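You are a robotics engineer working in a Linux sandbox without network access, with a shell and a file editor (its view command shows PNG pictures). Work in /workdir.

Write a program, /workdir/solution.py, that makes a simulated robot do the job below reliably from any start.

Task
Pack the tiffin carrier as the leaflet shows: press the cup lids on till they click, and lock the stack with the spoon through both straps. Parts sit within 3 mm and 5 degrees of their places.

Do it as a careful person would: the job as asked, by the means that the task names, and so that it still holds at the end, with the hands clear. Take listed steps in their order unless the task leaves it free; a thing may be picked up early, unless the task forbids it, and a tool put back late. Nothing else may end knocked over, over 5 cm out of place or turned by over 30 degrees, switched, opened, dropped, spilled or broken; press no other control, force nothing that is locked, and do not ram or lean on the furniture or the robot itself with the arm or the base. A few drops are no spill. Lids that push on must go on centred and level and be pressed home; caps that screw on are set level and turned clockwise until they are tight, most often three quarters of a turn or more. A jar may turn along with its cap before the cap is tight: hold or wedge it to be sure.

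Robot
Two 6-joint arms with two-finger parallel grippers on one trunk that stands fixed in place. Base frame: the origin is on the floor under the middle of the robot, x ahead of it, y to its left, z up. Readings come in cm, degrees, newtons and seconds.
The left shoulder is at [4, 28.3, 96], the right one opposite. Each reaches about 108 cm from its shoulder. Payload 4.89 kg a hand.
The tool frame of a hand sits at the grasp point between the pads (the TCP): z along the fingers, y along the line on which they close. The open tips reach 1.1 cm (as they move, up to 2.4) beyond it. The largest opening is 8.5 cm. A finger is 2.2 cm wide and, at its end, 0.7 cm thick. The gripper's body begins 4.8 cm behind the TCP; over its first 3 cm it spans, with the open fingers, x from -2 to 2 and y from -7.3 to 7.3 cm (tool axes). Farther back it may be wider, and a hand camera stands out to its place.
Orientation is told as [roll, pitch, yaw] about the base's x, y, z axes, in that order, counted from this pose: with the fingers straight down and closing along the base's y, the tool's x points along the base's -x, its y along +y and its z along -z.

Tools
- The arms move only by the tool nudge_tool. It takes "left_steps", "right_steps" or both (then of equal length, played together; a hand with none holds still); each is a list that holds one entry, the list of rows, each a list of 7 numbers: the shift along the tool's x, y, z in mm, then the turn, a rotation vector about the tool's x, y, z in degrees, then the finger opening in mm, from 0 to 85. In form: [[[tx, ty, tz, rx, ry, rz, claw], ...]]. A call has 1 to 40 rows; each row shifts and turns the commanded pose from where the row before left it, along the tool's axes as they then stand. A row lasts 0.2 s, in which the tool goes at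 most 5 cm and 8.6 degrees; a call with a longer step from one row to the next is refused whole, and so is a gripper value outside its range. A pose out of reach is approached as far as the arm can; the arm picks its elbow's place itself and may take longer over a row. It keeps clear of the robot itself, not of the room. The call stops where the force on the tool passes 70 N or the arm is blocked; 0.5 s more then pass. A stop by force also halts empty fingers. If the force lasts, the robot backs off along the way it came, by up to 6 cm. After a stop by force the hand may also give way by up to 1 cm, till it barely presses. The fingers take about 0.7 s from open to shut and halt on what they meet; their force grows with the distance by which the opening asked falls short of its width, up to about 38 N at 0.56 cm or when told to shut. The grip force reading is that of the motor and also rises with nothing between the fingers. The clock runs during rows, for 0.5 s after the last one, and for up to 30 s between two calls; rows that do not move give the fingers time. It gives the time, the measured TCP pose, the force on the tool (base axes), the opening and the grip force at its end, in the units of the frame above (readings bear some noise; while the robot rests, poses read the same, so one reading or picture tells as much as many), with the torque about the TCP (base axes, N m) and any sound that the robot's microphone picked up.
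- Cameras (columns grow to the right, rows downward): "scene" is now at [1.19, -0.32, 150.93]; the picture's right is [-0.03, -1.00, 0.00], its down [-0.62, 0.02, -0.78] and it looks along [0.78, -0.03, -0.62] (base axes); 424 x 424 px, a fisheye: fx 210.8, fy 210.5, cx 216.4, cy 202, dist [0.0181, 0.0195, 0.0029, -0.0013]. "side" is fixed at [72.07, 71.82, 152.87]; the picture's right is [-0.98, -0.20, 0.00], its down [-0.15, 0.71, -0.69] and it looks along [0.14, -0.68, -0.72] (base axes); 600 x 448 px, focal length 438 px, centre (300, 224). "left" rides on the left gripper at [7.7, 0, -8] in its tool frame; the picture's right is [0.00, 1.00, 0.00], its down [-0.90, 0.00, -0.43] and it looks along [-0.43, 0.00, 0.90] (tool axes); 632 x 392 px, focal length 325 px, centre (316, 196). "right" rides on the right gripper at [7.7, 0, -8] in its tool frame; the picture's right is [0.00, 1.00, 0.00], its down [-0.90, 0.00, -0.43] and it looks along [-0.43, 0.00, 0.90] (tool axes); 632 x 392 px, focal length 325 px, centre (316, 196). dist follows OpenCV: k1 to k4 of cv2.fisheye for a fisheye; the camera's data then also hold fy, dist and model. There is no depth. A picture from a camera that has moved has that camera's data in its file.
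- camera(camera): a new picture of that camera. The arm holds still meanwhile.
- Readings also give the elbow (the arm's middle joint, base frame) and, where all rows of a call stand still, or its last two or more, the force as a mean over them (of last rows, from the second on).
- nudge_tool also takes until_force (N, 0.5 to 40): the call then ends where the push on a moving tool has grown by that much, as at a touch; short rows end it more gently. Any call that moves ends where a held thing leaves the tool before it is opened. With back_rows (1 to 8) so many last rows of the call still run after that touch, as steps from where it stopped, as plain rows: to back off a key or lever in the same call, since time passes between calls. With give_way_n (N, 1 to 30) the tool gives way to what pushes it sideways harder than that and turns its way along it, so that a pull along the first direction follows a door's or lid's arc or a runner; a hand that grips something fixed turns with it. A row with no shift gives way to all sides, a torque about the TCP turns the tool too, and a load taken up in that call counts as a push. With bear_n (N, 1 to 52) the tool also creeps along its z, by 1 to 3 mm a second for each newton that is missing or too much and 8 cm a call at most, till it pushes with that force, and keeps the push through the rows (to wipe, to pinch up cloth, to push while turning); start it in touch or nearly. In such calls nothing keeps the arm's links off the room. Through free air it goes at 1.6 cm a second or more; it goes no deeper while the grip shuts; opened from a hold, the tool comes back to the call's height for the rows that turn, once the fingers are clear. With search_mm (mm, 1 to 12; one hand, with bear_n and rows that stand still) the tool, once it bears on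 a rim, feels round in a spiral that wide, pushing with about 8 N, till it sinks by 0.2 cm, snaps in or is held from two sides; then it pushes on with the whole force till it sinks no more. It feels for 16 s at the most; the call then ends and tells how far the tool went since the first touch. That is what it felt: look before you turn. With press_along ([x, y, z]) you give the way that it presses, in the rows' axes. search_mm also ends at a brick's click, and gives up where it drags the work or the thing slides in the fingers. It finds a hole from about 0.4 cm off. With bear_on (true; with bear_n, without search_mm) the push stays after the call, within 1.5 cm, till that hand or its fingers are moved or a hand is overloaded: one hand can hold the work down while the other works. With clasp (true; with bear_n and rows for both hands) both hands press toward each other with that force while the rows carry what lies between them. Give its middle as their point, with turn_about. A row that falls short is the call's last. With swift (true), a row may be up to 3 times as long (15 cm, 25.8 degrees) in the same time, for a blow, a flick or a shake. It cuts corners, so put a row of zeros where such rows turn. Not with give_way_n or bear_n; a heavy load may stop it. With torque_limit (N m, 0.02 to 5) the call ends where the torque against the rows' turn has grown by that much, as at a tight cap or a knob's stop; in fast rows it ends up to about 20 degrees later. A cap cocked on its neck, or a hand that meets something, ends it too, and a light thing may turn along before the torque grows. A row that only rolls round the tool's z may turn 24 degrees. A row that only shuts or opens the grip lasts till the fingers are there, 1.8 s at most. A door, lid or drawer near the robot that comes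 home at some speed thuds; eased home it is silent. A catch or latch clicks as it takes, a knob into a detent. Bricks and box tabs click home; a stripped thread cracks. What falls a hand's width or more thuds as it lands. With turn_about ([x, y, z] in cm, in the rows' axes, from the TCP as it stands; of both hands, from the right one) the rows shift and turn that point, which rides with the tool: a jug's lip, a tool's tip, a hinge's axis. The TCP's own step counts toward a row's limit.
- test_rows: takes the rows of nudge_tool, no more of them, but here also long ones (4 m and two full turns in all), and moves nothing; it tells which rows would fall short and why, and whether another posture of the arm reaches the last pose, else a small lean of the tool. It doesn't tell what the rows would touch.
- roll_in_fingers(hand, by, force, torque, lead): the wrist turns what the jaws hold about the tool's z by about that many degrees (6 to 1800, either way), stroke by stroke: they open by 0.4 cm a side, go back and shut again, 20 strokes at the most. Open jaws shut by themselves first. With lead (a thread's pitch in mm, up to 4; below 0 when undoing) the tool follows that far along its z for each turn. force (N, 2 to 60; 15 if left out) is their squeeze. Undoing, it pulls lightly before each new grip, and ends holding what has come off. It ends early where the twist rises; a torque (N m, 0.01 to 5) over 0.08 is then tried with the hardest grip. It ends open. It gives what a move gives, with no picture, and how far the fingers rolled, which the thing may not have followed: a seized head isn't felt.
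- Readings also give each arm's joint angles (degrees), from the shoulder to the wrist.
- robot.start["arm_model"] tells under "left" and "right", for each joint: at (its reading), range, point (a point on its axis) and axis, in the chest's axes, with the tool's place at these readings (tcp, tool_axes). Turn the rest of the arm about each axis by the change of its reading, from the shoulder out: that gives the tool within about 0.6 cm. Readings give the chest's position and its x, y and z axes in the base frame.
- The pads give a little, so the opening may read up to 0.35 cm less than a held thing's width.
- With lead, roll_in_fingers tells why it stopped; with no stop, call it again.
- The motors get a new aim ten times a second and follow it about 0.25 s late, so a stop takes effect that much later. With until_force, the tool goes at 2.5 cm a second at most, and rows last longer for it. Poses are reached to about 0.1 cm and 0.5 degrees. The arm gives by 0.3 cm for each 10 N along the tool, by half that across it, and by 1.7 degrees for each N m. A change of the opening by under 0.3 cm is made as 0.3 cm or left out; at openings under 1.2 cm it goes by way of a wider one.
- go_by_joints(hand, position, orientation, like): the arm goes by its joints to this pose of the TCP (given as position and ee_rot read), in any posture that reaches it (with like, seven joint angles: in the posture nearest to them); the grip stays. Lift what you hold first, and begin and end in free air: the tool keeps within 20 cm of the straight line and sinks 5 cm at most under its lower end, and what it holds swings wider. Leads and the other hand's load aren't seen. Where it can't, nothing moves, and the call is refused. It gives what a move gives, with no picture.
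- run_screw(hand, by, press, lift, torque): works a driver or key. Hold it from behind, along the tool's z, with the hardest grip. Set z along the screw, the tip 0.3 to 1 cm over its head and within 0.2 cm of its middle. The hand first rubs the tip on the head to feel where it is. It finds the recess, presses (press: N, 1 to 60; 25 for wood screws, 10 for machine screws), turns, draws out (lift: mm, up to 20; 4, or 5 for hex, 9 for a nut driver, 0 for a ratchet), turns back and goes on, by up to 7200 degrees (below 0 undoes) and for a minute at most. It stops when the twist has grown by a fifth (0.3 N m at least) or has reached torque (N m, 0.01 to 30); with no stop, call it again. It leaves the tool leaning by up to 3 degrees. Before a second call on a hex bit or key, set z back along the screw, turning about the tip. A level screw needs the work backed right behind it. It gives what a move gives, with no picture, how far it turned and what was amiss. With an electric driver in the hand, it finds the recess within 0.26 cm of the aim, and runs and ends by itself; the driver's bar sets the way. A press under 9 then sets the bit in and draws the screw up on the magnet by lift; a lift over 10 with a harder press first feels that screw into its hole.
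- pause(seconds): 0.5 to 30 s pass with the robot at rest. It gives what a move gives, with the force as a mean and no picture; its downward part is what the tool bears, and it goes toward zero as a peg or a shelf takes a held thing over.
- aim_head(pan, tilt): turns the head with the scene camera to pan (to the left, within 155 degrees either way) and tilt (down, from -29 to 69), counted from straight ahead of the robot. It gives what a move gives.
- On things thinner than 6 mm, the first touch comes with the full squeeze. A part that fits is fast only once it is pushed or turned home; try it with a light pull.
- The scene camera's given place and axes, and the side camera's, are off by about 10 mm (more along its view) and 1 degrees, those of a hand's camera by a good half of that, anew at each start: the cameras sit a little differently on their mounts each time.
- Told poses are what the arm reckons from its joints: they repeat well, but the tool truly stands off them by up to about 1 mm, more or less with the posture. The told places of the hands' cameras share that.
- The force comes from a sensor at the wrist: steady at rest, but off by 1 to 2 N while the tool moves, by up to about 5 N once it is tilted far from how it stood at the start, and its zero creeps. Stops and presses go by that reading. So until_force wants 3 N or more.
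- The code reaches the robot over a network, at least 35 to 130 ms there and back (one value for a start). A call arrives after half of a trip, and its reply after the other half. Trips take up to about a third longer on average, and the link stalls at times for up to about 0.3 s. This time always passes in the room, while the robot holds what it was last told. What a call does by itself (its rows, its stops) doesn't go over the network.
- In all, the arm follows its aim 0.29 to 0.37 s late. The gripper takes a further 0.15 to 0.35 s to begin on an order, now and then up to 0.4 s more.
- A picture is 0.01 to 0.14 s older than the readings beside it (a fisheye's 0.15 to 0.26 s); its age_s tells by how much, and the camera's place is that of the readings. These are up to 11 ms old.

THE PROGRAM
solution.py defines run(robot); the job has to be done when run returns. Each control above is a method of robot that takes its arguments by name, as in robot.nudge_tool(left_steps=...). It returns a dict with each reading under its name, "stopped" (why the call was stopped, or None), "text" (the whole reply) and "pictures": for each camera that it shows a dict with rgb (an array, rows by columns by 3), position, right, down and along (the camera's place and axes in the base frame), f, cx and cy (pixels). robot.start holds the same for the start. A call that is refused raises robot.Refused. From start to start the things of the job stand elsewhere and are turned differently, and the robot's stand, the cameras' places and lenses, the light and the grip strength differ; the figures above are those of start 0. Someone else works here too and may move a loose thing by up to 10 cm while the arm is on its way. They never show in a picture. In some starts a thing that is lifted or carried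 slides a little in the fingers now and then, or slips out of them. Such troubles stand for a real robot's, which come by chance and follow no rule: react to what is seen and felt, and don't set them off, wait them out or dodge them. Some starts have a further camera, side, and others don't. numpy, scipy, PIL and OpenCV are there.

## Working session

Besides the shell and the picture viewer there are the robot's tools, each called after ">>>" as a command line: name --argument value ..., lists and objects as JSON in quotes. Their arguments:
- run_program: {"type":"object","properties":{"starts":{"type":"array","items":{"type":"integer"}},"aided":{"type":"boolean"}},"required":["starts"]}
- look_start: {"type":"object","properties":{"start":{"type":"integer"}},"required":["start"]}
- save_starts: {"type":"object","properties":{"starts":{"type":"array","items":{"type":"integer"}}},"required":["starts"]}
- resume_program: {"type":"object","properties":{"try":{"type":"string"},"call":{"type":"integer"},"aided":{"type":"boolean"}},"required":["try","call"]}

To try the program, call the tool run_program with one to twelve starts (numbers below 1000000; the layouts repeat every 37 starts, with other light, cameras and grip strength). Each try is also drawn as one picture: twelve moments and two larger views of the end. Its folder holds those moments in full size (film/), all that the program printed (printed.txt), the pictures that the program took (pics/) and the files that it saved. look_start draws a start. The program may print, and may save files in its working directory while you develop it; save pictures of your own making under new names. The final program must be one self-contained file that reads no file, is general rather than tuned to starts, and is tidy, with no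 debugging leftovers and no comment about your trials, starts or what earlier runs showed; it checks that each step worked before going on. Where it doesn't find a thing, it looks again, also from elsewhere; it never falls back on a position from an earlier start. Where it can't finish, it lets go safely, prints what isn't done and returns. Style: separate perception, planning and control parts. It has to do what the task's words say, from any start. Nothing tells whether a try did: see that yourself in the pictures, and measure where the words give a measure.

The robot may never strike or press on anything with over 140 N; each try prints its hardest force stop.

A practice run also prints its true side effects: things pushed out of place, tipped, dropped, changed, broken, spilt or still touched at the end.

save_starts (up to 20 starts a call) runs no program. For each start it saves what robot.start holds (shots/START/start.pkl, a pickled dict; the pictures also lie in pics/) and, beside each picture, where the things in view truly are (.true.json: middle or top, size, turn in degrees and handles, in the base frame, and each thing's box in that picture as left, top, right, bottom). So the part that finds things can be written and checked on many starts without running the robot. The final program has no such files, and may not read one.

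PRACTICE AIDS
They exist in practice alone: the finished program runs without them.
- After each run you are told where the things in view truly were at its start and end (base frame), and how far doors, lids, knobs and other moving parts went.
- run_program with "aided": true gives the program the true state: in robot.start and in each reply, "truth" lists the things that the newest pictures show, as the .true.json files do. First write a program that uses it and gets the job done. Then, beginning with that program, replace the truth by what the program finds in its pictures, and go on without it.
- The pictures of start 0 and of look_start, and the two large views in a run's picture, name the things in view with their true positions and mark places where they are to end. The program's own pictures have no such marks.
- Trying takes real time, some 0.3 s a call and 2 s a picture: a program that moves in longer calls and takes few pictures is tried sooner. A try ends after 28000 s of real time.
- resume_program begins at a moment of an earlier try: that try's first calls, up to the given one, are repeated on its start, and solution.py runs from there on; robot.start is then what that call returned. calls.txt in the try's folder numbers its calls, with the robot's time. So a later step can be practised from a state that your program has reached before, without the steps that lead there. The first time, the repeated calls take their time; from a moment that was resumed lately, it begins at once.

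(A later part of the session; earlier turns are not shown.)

```bash
cd /workdir; wc -l src/*; ls runs | tail -20; cat runs/051_start104/out.txt | tail -80
```

```text
   119 src/p1_geometry.py
   370 src/p2_models.py
   502 src/p3_perception.py
   484 src/p4_planning.py
   171 src/p5_control.py
   500 src/p6_job.py
  2146 total
048_start34
048_start35
048_start48
048_start61
048_start65
048_start67
049_start30
050_start35
051_start100
051_start101
051_start102
051_start103
051_start104
051_start105
051_start106
051_start107
051_start108
051_start109
051_start110
051_start111
Setback: the cup had to be put where it can be gripped.
[656]    stack 3 stack s0.58 tilt 0.0/0 err [ 0.01 -0.09  0.17] yaw 0.1
[656]   SEAT red relish s0.78 off [ 0.02 -0.04  0.04] tilt 0.8 yaw 0.0 misfit 0.16 true [ 0.14 -0.03  0.  ] 0
[656]   SEAT green relish s0.74 off [ 0.19 -0.08  0.03] tilt 0.2 yaw -0.0 misfit 0.68 true [ 0.26 -0.11  0.  ] 0
[656] look over [ 74.41 -36.73  88.5 ] []
[666]    now missing [] cup s0.66 tilt 0.0/0 err [0.03 0.03 0.  ]
[666]   stock
[666] PICK cup [ 74.33 -36.67  75.6 ] right slant 0 merit 1.68 t=1088 sim=1427
[671]    follow 2 True cup s0.77 tilt 0.0/0 err [0.03 0.02 0.  ] raw s0.79 z 75.59 t 0.6
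[679]    held cup s0.72 tilt 0.4/0 err [-0.01 -0.   -0.  ] moved [-0.03 -0.   -0.   -0.   -0.   -0.  ]
[682]    lowered 0.03 miss [-0.    0.    0.03] F [-1.5  0.1  0.1] w 4.68
Setback: the cup had to be put where it can be gripped.
[694]    stack 3 stack s0.57 tilt 0.0/0 err [ 0.01 -0.08  0.17] yaw 0.2
[694]   SEAT red relish s0.80 off [-0.04 -0.06  0.03] tilt 1.2 yaw -0.0 misfit 0.24 true [ 0.14 -0.03  0.  ] 0
[694]   SEAT green relish s0.74 off [ 0.21 -0.07  0.05] tilt 0.5 yaw 0.0 misfit 0.73 true [ 0.26 -0.11  0.  ] 0
[694] look over [ 74.42 -36.65  88.49] []
[704]    now missing [] cup s0.66 tilt 0.0/0 err [0.01 0.01 0.  ]
[704]   stock
[704] PICK cup [ 74.41 -36.69  75.6 ] right slant 0 merit 1.68 t=1128 sim=1507
[709]    follow 2 True cup s0.76 tilt 0.0/0 err [ 0.02  0.02 -0.  ] raw s0.79 z 75.58 t 0.6
[717]    held cup s0.72 tilt 0.0/0 err [-0.04 -0.04  0.08] moved [ 0.03 -0.01  0.    0.   -0.    0.  ]
[720]    lowered 0.05 miss [ 0.03 -0.05  0.05] F [-1.4 -0.3  0.4] w 4.68
Setback: the cup had to be put where it can be gripped.
[732]    stack 3 stack s0.57 tilt 0.0/0 err [-0.   -0.08  0.19] yaw 0.1
[732]   SEAT red relish s0.77 off [-0.01 -0.06  0.05] tilt 0.9 yaw 0.0 misfit 0.20 true [ 0.14 -0.03  0.  ] 0
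[732]   SEAT green relish s0.74 off [ 0.19 -0.08  0.06] tilt 0.2 yaw 0.0 misfit 0.69 true [ 0.26 -0.11  0.  ] 0
[732] look over [ 74.45 -36.64  88.48] []
[742]    now missing [] cup s0.68 tilt 0.0/0 err [ 0.05 -0.01  0.  ]
[742]   stock
[742] PICK cup [ 74.45 -36.71  75.6 ] right slant 0 merit 1.68 t=1165 sim=1587
[747]    follow 2 True cup s0.77 tilt 0.0/0 err [ 0.04 -0.    0.  ] raw s0.79 z 75.61 t 0.6
[755]    held cup s0.72 tilt 0.2/0 err [-0.02 -0.02  0.02] moved [ 0.07 -0.01  0.    0.   -0.    0.  ]
[758]    lowered 0.07 miss [-0.01 -0.    0.07] F [-1.8 -0.5  0.1] w 4.68
Setback: the cup had to be put where it can be gripped.
[770]    stack 3 stack s0.59 tilt 0.0/0 err [ 0.01 -0.08  0.18] yaw 0.1
[770]   SEAT red relish s0.77 off [-0.01 -0.05  0.06] tilt 1.1 yaw -0.0 misfit 0.22 true [ 0.14 -0.03  0.  ] 0
[770]   SEAT green relish s0.75 off [ 0.19 -0.07  0.06] tilt 0.2 yaw 0.0 misfit 0.68 true [ 0.26 -0.11  0.  ] 0
[770] look over [ 74.49 -36.72  88.53] []
[780]    now missing [] cup s0.67 tilt 0.0/0 err [ 0.03 -0.01  0.  ]
[780]   stock
[780] PICK cup [ 74.43 -36.71  75.6 ] right slant 0 merit 1.68 t=1203 sim=1666
[785]    follow 2 True cup s0.78 tilt 0.0/0 err [ 0.03 -0.01  0.  ] raw s0.79 z 75.60 t 0.6
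[793]    held cup s0.73 tilt 0.6/1 err [ 0.06 -0.07  0.02] moved [-0.01 -0.   -0.   -0.   -0.   -0.  ]
[796]    lowered 0.01 miss [0.06 0.02 0.01] F [-1.  -0.3 -0.2] w 4.68
Setback: the cup had to be put where it can be gripped.
[808]    stack 3 stack s0.59 tilt 0.0/0 err [ 0.01 -0.06  0.15] yaw 0.1
[808]   SEAT red relish s0.79 off [ 0.01 -0.06  0.01] tilt 0.5 yaw 0.0 misfit 0.19 true [ 0.14 -0.03  0.  ] 0
[808]   SEAT green relish s0.74 off [ 0.19 -0.07  0.  ] tilt 0.2 yaw 0.0 misfit 0.68 true [ 0.26 -0.11  0.  ] 0
[808] look over [ 74.42 -36.74  88.56] []
[818]    now missing [] cup s0.66 tilt 0.0/0 err [ 0.03 -0.07  0.  ]
[818]   stock
[818] PICK cup [ 74.43 -36.67  75.6 ] right slant 0 merit 1.68 t=1240 sim=1745
[823]    follow 2 True cup s0.78 tilt 0.0/0 err [ 0.05 -0.05  0.  ] raw s0.80 z 75.61 t 0.6
[831]    held cup s0.69 tilt 0.1/1 err [ 0.01 -0.04  0.01] moved [-0.   -0.01 -0.    0.   -0.    0.  ]
[834]    lowered 0.04 miss [-0.   -0.05  0.04] F [-1.3 -0.2 -0.5] w 4.68
Setback: the cup had to be put where it can be gripped.
[846]    stack 3 stack s0.56 tilt 0.0/0 err [ 0.01 -0.07  0.16] yaw 0.1
[846]   SEAT red relish s0.77 off [-0.02 -0.06  0.05] tilt 1.0 yaw -0.0 misfit 0.22 true [ 0.14 -0.03  0.  ] 0
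[846]   SEAT green relish s0.74 off [ 0.17 -0.08  0.03] tilt 0.2 yaw -0.0 misfit 0.63 true [ 0.26 -0.11  0.  ] 0
[846] look over [ 74.42 -36.61  88.51] []
[856]    now missing [] cup s0.67 tilt 0.0/0 err [ 0.   -0.03  0.  ]
[856]   stock
[856] PICK cup [ 74.4  -36.73  75.6 ] right slant 0 merit 1.68 t=1277 sim=1824
[861]    follow 2 True cup s0.78 tilt 0.0/0 err [ 0.   -0.04  0.  ] raw s0.79 z 75.59 t 0.6
[869]    held cup s0.69 tilt 0.3/0 err [ 0.06 -0.02 -0.02] moved [-0.03 -0.   -0.   -0.   -0.   -0.  ]
[872]    lowered -0.03 miss [ 0.01 -0.02 -0.03] F [-0.7 -0.6  0. ] w 4.68
Setback: the cup had to be put where it can be gripped.
[884]    stack 3 stack s0.58 tilt 0.0/0 err [ 0.01 -0.06  0.14] yaw 0.1
[884]   SEAT red relish s0.78 off [-0.01 -0.07  0.02] tilt 0.7 yaw -0.0 misfit 0.24 true [ 0.14 -0.03  0.  ] 0
[884]   SEAT green relish s0.75 off [ 0.2  -0.08  0.02] tilt 0.2 yaw 0.0 misfit 0.71 true [ 0.26 -0.11  0.  ] 0
[884] look over [ 74.32 -36.66  88.47] []
[894]    now missing [] cup s0.67 tilt 0.0/0 err [0.01 0.   0.  ]
[894]   stock
[894] PICK cup [ 74.31 -36.7   75.6 ] right slant 0 merit 1.68 t=1314 sim=1903
[899]    follow 2 True cup s0.78 tilt 0.0/0 err [0.02 0.02 0.  ] raw s0.80 z 75.59 t 0.6
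[907]    held cup s0.71 tilt 0.3/0 err [-0.02 -0.02  0.05] moved [ 0.02 -0.01  0.    0.   -0.    0.  ]
[910]    lowered 0.07 miss [-0.01 -0.04  0.07] F [-1.6 -0.5  0.1] w 4.68
Setback: the cup had to be put where it can be gripped.
Stopped: too many tries have failed. Not done: green relish, red relish, yellow relish, lid of the green relish, lid of the red relish, lid of the yellow relish, second deep tin, divider, dumpling 1, dumpling 2, dumpling 3, flatbread tin, cover, handle, spoon
[917] END t=1332 cpu=359 sim=1957
```

```bash
cd /workdir; cat src/p6_job*
```

```text
# ======================================================================================
# The job
# ======================================================================================

class Unfinished(Exception):
    """The job can't go on."""


PARKED = {"left": pose([42, 40, 108], FINGERS_DOWN), "right": pose([42, -40, 108], FINGERS_DOWN)}
ATTEMPTS = 10
CLOSE_ENOUGH = 0.65  # share of the allowed error above which a part is put right


class Job:
    def __init__(self, robot):
        self.robot = robot
        self.arms = {side: Arm(robot, side) for side in ARM_BASE}
        self.ready = []  # the sides whose cameras are calibrated
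        self.busy = None  # the arm that moved last
        self.scene = None
        self.doubtful = []  # spots that need another look
        self.origin = None  # the pose from which a part was last picked up
        self.stack_views = []  # of the stack as it is now; none if it has been touched since
        self.stack_lost = False

    # ---- moving about

    def travel(self, arm, goal, opening=None):
        """Take the hand through free air, with the other one out of its way."""
        for other in self.arms.values():
            if other is not arm and norm(other.place - place_of(PARKED[other.side])) > 2:
                self.route(other, PARKED[other.side], WIDE_OPEN)
        self.route(arm, goal, opening)

    def route(self, arm, goal, opening):
        self.busy = arm
        arm.withdraw()
        corners = plan_route(Space(self.scene, arm.side), arm.pose, goal, max(arm.width, opening or 0), arm.held)
        if corners is None:
            raise NoWay("there is no clear way")
        if opening is not None:
            arm.claw = opening
        arm.move(corners)

    def nearest_arm(self, point):
        return self.arms[min(self.ready, key=lambda side: norm(point - ARM_BASE[side]))]

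    def look_round(self, arm, target, distance, rolls):
        """Views of the target from several sides."""
        if posture(arm.side, arm.pose).roll * (rolls[-1] - rolls[0]) > 0:
            rolls = rolls[::-1]
        opening, views = None if arm.held else WIDE_OPEN, []
        for roll in rolls:
            tool = plan_view(Space(self.scene, arm.side), target, distance, roll, opening or arm.width, arm.held)
            if tool is not None:
                with contextlib.suppress(NoWay):
                    self.travel(arm, tool, opening)
                    views.append(arm.look())
        if len(views) < 2:
            raise NoWay("the camera can't get there")
        return views

    # ---- finding the parts

    def locate_boards(self):
        pictures = [picture for name, picture in self.robot.start["pictures"].items() if name != "side"]
        for pan in (0, 40, -40, None):
            boards = find_boards(pictures)
            if min(board.score for board in boards) > 0.1:
                return boards
            if pan is not None:
                self.robot.aim_head(pan=pan, tilt=42)
                pictures.append(self.robot.camera(camera="scene")["pictures"]["scene"])
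        raise Unfinished("the boards with the parts can't be seen")

    def survey(self):
        """Look over both boards and the gap between them, and calibrate the cameras on the way."""
        self.scene = scene = Scene(self.locate_boards())
        self.origin = scene.table
        gap_views = []
        for board, shapes, half_size in zip(scene.boards, (SMALL_PARTS, TINS), (32, 36)):
            arm = self.arms[min(ARM_BASE, key=lambda side: norm(board.place - ARM_BASE[side]))]
            views = self.look_round(arm, board.middle, half_size + 6, range(-150, 151, 60))
            way = np.sign(posture(arm.side, arm.pose).roll)
            views += self.look_round(arm, place_of(scene.table), half_size + 6, (80 * way, -20 * way))
            gap_views += views[-2:]
            if arm.side not in self.ready:
                calibrate_by_pads(views)
                calibrate_by_board(views, board)
                plain = [shape for shape in shapes if shape in (CUP, HANDLE, *TINS)]
                calibrate(views, find_parts(plain, views, board.pose, half_size, tolerance=1.5))
            found = find_parts(shapes, views, board.pose, half_size, scene.loose, [board])
            if arm.side not in self.ready:
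                calibrate(views, [part for part in found if part.shape is not DUMPLING], 0.2)
                self.ready.append(arm.side)
            scene.loose += found
            for part in found:
                self.follow(part, views, leeway(part.shape), 0.2)
            for seen in find_parts([board.shape], views, board.pose, 24, height=2):
                board.pose = level_pose([*seen.place[:2], TABLE_HEIGHT], yaw_of(seen.pose))
        scene.loose += find_parts([FRAME], gap_views, scene.table, 26, scene.parts())

    def look_over(self, spot, turn):
        """Check the parts round a spot on the table, and look there for those that are missing."""
        scene = self.scene
        centre = level_pose([*spot[:2], TABLE_HEIGHT], yaw_of(scene.table))
        views = self.look_round(self.nearest_arm(spot), place_of(centre), 34, np.arange(-140, 141, 70) + turn)
        for part in [part for part in scene.loose if norm((part.place - spot)[:2]) < 14]:
            if not self.follow(part, views, leeway(part.shape)):
                scene.remove(part)
        if scene.missing():
            scene.loose += find_parts(scene.missing(), views, centre, 22, scene.parts(), scene.boards)

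    def look_inside(self):
        """Look for the missing parts in the open top of the stack."""
        scene = self.scene
        floor = scene.stack.pose @ pose(place_of(scene.waiting()[0].seat)[2] * UP)
        known = [part for part in scene.parts() if part.shape in (CLOSED_CUP, *scene.missing())]
        finds = find_parts(scene.missing(), self.stack_views, floor, 8, known, [scene.stack], tolerance=3)
        scene.loose += [part for part in finds if scene.in_stack(part.place)]

    def search(self):
        """Look at the doubtful spots, and then all over the table while a part is missing."""
        scene = self.scene
        while self.doubtful:
            self.look_over(self.doubtful.pop(), 0)
        everywhere = [apply(scene.table, [x, y, 0]) for y in (-42, -22, 0, 22, 42) for x in (-7, 7)]
        everywhere.sort(key=lambda spot: norm(spot - place_of(self.origin)))
        for number, spot in enumerate([place_of(self.origin), *everywhere]):
            if scene.missing():
                with contextlib.suppress(NoWay):
                    self.look_over(spot, 3 * number)
            if scene.missing() and scene.stack and number == 0:
                self.look_inside()
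            self.clear_stack()
        if scene.missing():
            raise Unfinished(f"the {scene.missing()[0].name} can't be found")

    def follow(self, part, views, freedom, slack=0.5):
        """Refine a part's pose from the views; tells whether they bear it out."""
        others = self.scene.parts(without=part)
        seen = fit(part, views, freedom, others, slack)
        if distance_between(seen, part) > 2 * slack:
            seen = fit(seen, views, freedom, others, slack)
        if seen.score < part.shape.least_score - 0.07 or part.shape is DUMPLING and not looks_right(seen, views):
            return False
        level = settled(seen, self.scene.rest_heights(seen))
        if level:
            seen = fit(level, views, leeway(part.shape, height=0.001, tilt=0.01), others, slack=0.2)
        part.pose, part.score = seen.pose, seen.score
        return True

    def measure_stack(self, views, yaw):
        """The stack as the views show it, turned by about this much at most."""
        stack = self.scene.stack
        seen = fit(stack, views, [1.0, 1.0, 0.3, 0.01, 0.01, yaw], self.scene.parts(without=stack))
        if seen.score < 0.33:
            self.stack_lost = True
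            raise Setback("the carrier isn't where it was")
        return seen

    def find_stack(self):
        scene = self.scene
        views = self.look_round(self.busy, scene.stack.middle, 34, range(-140, 141, 70))
        finds = find_parts([scene.stack.shape], views, scene.stack.pose, 14, height=scene.stack.shape.height)
        if not finds:
            raise Setback("the carrier can't be found")
        scene.move_stack(finds[0])
        self.stack_lost = False

    def inspect(self):
        """Measure the stack and what lies open in it."""
        scene = self.scene
        top = max((part.middle[2] for part in scene.packed.values()), default=scene.stack.middle[2])
        views = self.look_round(self.busy, np.append(scene.stack.place[:2], top), 26, (-115, 0, 115))
        scene.move_stack(self.measure_stack(views, yaw=10.0))
        for part in list(scene.packed.values()):
            if not self.follow(part, views, leeway(part.shape)):
                scene.remove(part)
        handle = scene.packed.get(CROWN)
        if handle and misfit(handle, scene.seat_of(CROWN)) < 2.5:  # it hides the straps that it sits on
            seen = handle.pose
            scene.move_stack(replace(scene.stack, pose=level_pose(scene.stack.place, yaw_of(seen))))
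            handle.pose = seen
        self.stack_views = views

    def take_stock(self):
        """Free the hands and make sure where everything is."""
        if self.stack_lost:
            self.find_stack()
        self.free_hands()
        if self.scene.stack and not self.stack_views:
            self.inspect()
        self.search()
        for part in self.scene.loose:
            if part.shape in FALLEN:
                self.stand_up(part)
                raise Setback(f"the {part.shape.kind.name} had fallen over")

    # ---- handling

    def grasp(self, part, plan):
        """Close the fingers on the part, after two looks at it on the way."""
        arm, grip, scene = self.arms[plan.side], GRIPS[part.shape], self.scene
        inside, views, self.stack_views = scene.in_stack(part.place), [], []
        freedom = leeway(part.shape, height=0.1, tilt=0.7)
        for stop in (0, 1, 2):
            way = way_to(scene, part.shape, part.pose, plan.grasp)
            if stop == 0:
                self.travel(arm, way[0], grip.release + 0.3 if inside else grip.opening)
            else:
                arm.way_out = way[stop - 1::-1]
                arm.creep([way[stop]])
            if stop < 2:
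                views.append(arm.look())
                if not (self.follow(replace(part), views[-1:], freedom) and self.follow(part, views, freedom)):
                    if part in scene.loose:
                        scene.remove(part)
                    raise Setback(f"the {part.shape.name} isn't where it was")
        self.origin = part.pose
        arm.take_hold(part, grip, plan.grasp)
        scene.remove(part)
        if not inside:
            arm.way_out = arm.way_out[:1]
        return arm

    def bring(self, arm, target):
        """Carry the held part to just before target(), a pose that is measured anew on the way."""
        def way():
            return way_to(self.scene, arm.held.shape, target(), inverse(arm.held.pose))

        inside = self.scene.in_stack(place_of(target()))
        self.travel(arm, way()[0 if inside else 1])
        views = [arm.look()]
        if inside:
            self.scene.move_stack(self.measure_stack(views, yaw=0.1))
            self.enter(arm, *way()[:2])
            self.scene.move_stack(self.measure_stack([*views, arm.look()], yaw=0.1))
        arm.way_out = way()[1::-1]

    def enter(self, arm, outer, near):
        """Go down between the straps; where the part lands on one of them, try a little to the side."""
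        for aside in (0, 0.2, -0.2, 0.35, -0.35):
            offset = aside * self.scene.stack.pose[:3, 0]
            arm.way_out = [shifted(outer, offset)]
            arm.creep(arm.way_out)
            if not arm.feel([shifted(near, offset)], 5.0, 0.25):
                return
        raise Setback(f"the {arm.held.shape.name} won't go in between the straps")

    def seat(self, arm, target):
        """Set the held part on its seat; where it comes to rest too high, try a little to the side."""
        def lowered(offset):
            goal = shifted(target @ inverse(arm.held.pose), self.scene.stack.pose[:3, :2] @ offset)
            return arm.lower(goal, seating.rim)

        seating, heights = SEATINGS.get(arm.held.shape, Seating([(0, 0)])), []
        for offset in seating.offsets:
            heights.append(lowered(offset))
            if heights[-1] < max(seating.too_high, min(heights[0] - 0.3, 0.8)):
                return
            arm.creep([shifted(arm.pose, max(0.35, seating.rim + 0.8 - heights[-1]) * UP)])
            before = arm.held.pose
            arm.look()
            if tilt_of(inverse(before) @ arm.held.pose) > 10:
                raise Setback(f"the {arm.held.shape.name} has swung in the fingers")
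        if min(heights) > 0.8:
            raise Setback(f"the {arm.held.shape.name} won't go down")
        lowered(seating.offsets[np.argmin(heights)])

    def put(self, arm, target):
        """Set the held part down at a pose on the table and take the hand away. Gives the part."""
        self.bring(arm, lambda: target)
        arm.lower(target @ inverse(arm.held.pose))
        part = arm.let_go()
        arm.withdraw()
        return part

    def set_down(self, arm, spots):
        """Put the held part at the first of these poses that the hand can get to."""
        for in_hand, spot in itertools.product((arm.held.pose, arm.as_taken), spots):
            arm.held.pose = in_hand
            turn = plan_turn(self.scene, arm.side, arm.held, spot)
            if turn is not None:
                return self.scene.loose.append(self.put(arm, spot @ turned(UP, turn)))
        raise Unfinished(f"there is no free place for the {arm.held.shape.name}")

    def free_hands(self):
        """Put a held part back where it came from, if it lay level on the table there, or else near by."""
        for arm in self.arms.values():
            arm.withdraw()
            if arm.held:
                spots, place = free_spots(self.scene, arm.held, self.origin), place_of(self.origin)
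                if tilt_of(self.origin) < 1 and place[2] < TABLE_HEIGHT + 3 and not self.scene.in_stack(place):
                    spots.insert(0, self.origin)
                self.set_down(arm, spots)

    def shift(self, part, spots):
        """Stand a part level on the first of these spots that it can be taken to."""
        for number, spot in enumerate(spots):
            plan = plan_transfer(self.scene, self.ready, part, spot)
            if plan:
                return self.set_down(self.grasp(part, plan), spots[number:])
        self.scene.remove(part)
        self.origin = part.pose
        raise Setback(f"the hands can't get at the {part.shape.name}")

    def stand_up(self, part):
        """Turn a fallen part toward upright and leave it to be found anew; or take it to where there is room."""
        plan = plan_righting(self.scene, self.ready, part)
        if plan is None:
            return self.shift(part, free_spots(self.scene, part, self.scene.table))
        transfer, target = plan
        self.origin = self.put(self.grasp(part, transfer), target).pose

    def clear_stack(self):
        """Take out what has dropped into the stack, unless it lies about where it belongs."""
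        scene = self.scene
        for part in [part for part in scene.loose if scene.in_stack(part.place)]:
            if part.shape not in (SPOON, *FALLEN) and not scene.adopt(part):
                self.shift(part, free_spots(scene, part, part.pose))
                raise Setback(f"the {part.shape.name} had dropped into the carrier")

    def fetch(self, step, offset=np.eye(4)):
        """Bring a part for the step to just before its seat, or a pose off it. Gives the arm and that pose."""
        def target():
            return scene.seat_of(step) @ offset @ turned(UP, plan.turn)

        scene = self.scene
        for part in scene.candidates(step):
            plan = plan_transfer(scene, self.ready, part, scene.seat_of(step) @ offset)
            if plan:
                arm = self.grasp(part, plan)
                self.bring(arm, target)
                return arm, target()
        part = scene.candidates(step)[0]
        self.shift(part, free_spots(scene, part, part.pose))
        raise Setback(f"the {part.shape.name} had to be put where it can be gripped")

    def thread(self, arm, seat, start, end, enough):
        """Slide the held spoon from `start` to `end` short of its seat; tells how far short it stays.

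        Where it butts before it is in far enough, it is drawn back and aimed a little differently.
        """
        def at(short):
            return [threading_pose(seat, arm.held, short, *aim)]

        aim, aims, obstacle = np.zeros(2), [], np.inf
        while True:
            arm.feel(at(start), 4.0, 0.25)
            arm.way_out, free = at(LINED_UP), arm.force
            for short in steps(start, end, 2.6)[1:]:
                if arm.feel(at(short), 3.0, 0.07) or (arm.force - free) @ seat[:3, 0] > 2.5:
                    break
            short = arm.short_of(seat)
            if short < obstacle - 1.2:
                obstacle, aims = short, list(aim + AIMS[1:])
            if short < enough or not aims:
                return short
            aim, start = aims.pop(0), obstacle + 1.1

    def leave_spoon(self, arm, step):
        """Let go of the spoon where it is in the straps."""
        arm.way_out = way_to(self.scene, arm.held.shape, arm.pose @ arm.held.pose, inverse(arm.held.pose))[1::-1]
        self.scene.packed[step] = replace(arm.let_go(), shape=THREADED_SPOON)

    # ---- the steps

    def set_up_frame(self, step):
        """Stand the frame near its site, well within reach. If there is no room for it, make some."""
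        scene, frame = self.scene, self.scene.candidates(step)[0]
        spots = free_spots(scene, frame, scene.site)
        if not spots:
            others = [part for part in scene.loose if part is not frame]
            nearest = min(others, key=lambda part: norm(part.surface - place_of(scene.site)).min())
            return self.shift(nearest, free_spots(scene, nearest, nearest.pose))
        self.shift(frame, spots)
        scene.stack = Part(FRAME, level_pose([*scene.loose.pop().place[:2], TABLE_HEIGHT], yaw_of(scene.site)))
        scene.done.append(step)

    def install(self, step):
        arm, target = self.fetch(step)
        self.seat(arm, target)
        self.scene.packed[step] = arm.let_go()

    def close_cup(self, step):
        """Press the lid on. That may shift the cup, so lift it by the lid and set it on its seat again."""
        scene = self.scene
        arm, target = self.fetch(step)
        arm.heard = ""
        self.seat(arm, target)
        if not arm.press_till_snap():
            raise Setback("the lid didn't click")
        scene.done.append(step)
        seat = scene.seat_of(step.cup)
        arm.as_taken = inverse(arm.pose) @ shifted(seat, (place_of(arm.pose @ arm.held.pose) - place_of(seat)) * (X + Y))
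        arm.held = replace(scene.packed.pop(step.cup), shape=CLOSED_CUP, pose=arm.as_taken)
        arm.creep([shifted(arm.pose, 0.6 * UP)], force=9.0)
        self.seat(arm, seat)
        scene.packed[step.cup] = arm.let_go()

    def start_spoon(self, step):
        """Take the spoon by its stem and thread it till the fingers touch the near strap."""
        arm, target = self.fetch(step, pose(LINED_UP * X))
        arm.creep([target @ inverse(arm.held.pose)])
        arm.look()
        seat = self.scene.seat_of(step)
        if not PAST_TOUCH < self.thread(arm, seat, LINED_UP, PAST_TOUCH - 0.3, THROUGH) < THROUGH + 0.8:
            jammed = arm.feel(arm.way_out, 3.5, 0.15) and arm.short_of(seat) < LINED_UP / 2
            if not jammed:
                raise Setback("the spoon didn't go into the straps")
        self.leave_spoon(arm, step)

    def finish_spoon(self, step):
        """Take the spoon by its bowl and slide it home. If it sags, its tip has missed the far strap."""
        scene, found, seat = self.scene, self.scene.candidates(step)[0], self.scene.seat_of(step)
        scene.remove(found)
        scene.packed[step] = spoon = replace(found, shape=THREADED_SPOON)
        plan = plan_transfer(scene, self.ready, spoon, seat)
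        if plan is None:
            raise Setback("the hands can't get at the spoon")
        arm = self.grasp(spoon, plan)
        along = apply(inverse(spoon.pose), found.place)[0]  # as seen from all round, better than by two looks
        arm.held.pose = arm.held.pose @ pose(along * X)
        try:
            back = THROUGH + 1.5 - arm.short_of(seat)
            if tilt_of(found.pose) > 4 and back > 0:
                arm.feel([shifted(arm.pose, back * found.pose[:3, 0])], 3.5, 0.15)
            self.thread(arm, seat, arm.short_of(seat), 0, PAST_TOUCH)
        finally:
            scene.packed[step] = spoon
            if arm.held:
                self.leave_spoon(arm, step)

    def lock(self, step):
        def threaded():
            return self.scene.candidates(step)[0].place[2] > TABLE_HEIGHT + 10

        if not threaded():
            self.start_spoon(step)
            self.take_stock()
        if threaded():
            self.finish_spoon(step)

    def is_done(self, step, tries):
        """A part that has been put right several times may use up its whole tolerance."""
        if step not in self.scene.packed:
            return step in self.scene.done
        return misfit(self.scene.packed[step], self.scene.seat_of(step)) < CLOSE_ENOUGH + 0.15 * max(tries - 1, 0)

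    def complete(self, tier):
        """Work at a group of steps till the pictures show that all of them are done."""
        methods = {FRAME: self.set_up_frame, LID: self.close_cup, SPOON: self.lock}
        tries = dict.fromkeys(tier, 0)
        for _ in range(ATTEMPTS + 2 * len(tier)):
            try:
                self.take_stock()
                step = next((step for step in tier if not self.is_done(step, tries[step])), None)
                if step is None:
                    return self.scene.finish(tier)
                tries[step] += 1
                methods.get(step.shape, self.install)(step)
            except Setback as setback:
                print(f"Setback: {setback}.")
                self.doubtful = [self.busy.place]
        raise Unfinished("too many tries have failed")

    def do(self):
        self.survey()
        for tier in TIERS:
            self.complete(tier)

    def leave(self):
        """Put down what is held, straight below the hand if there is no better place, and take both hands clear."""
        for _ in range(3):
            with contextlib.suppress(Setback, Unfinished):
                self.free_hands()
        for arm in self.arms.values():
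            with contextlib.suppress(Setback):
                if arm.held:
                    arm.way_out = [arm.pose]
                    arm.feel([shifted(arm.pose, (TABLE_HEIGHT - arm.place[2]) * UP)], 3.5, 0.25)
                    arm.let_go()
                self.route(arm, PARKED[arm.side], WIDE_OPEN)


def run(robot):
    job = Job(robot)
    try:
        job.do()
        print("The carrier is packed and locked.")
    except (Setback, Unfinished, robot.Refused) as trouble:
        done = job.scene.done if job.scene else []
        print(f"Stopped: {trouble}. Not done:", ", ".join(step.name for step in STEPS if step not in done))
    if job.scene:
        for step in job.scene.askew:
            print(f"The {step.name} seems to be more than 3 mm or 5 degrees off its place.")
        job.leave()
```

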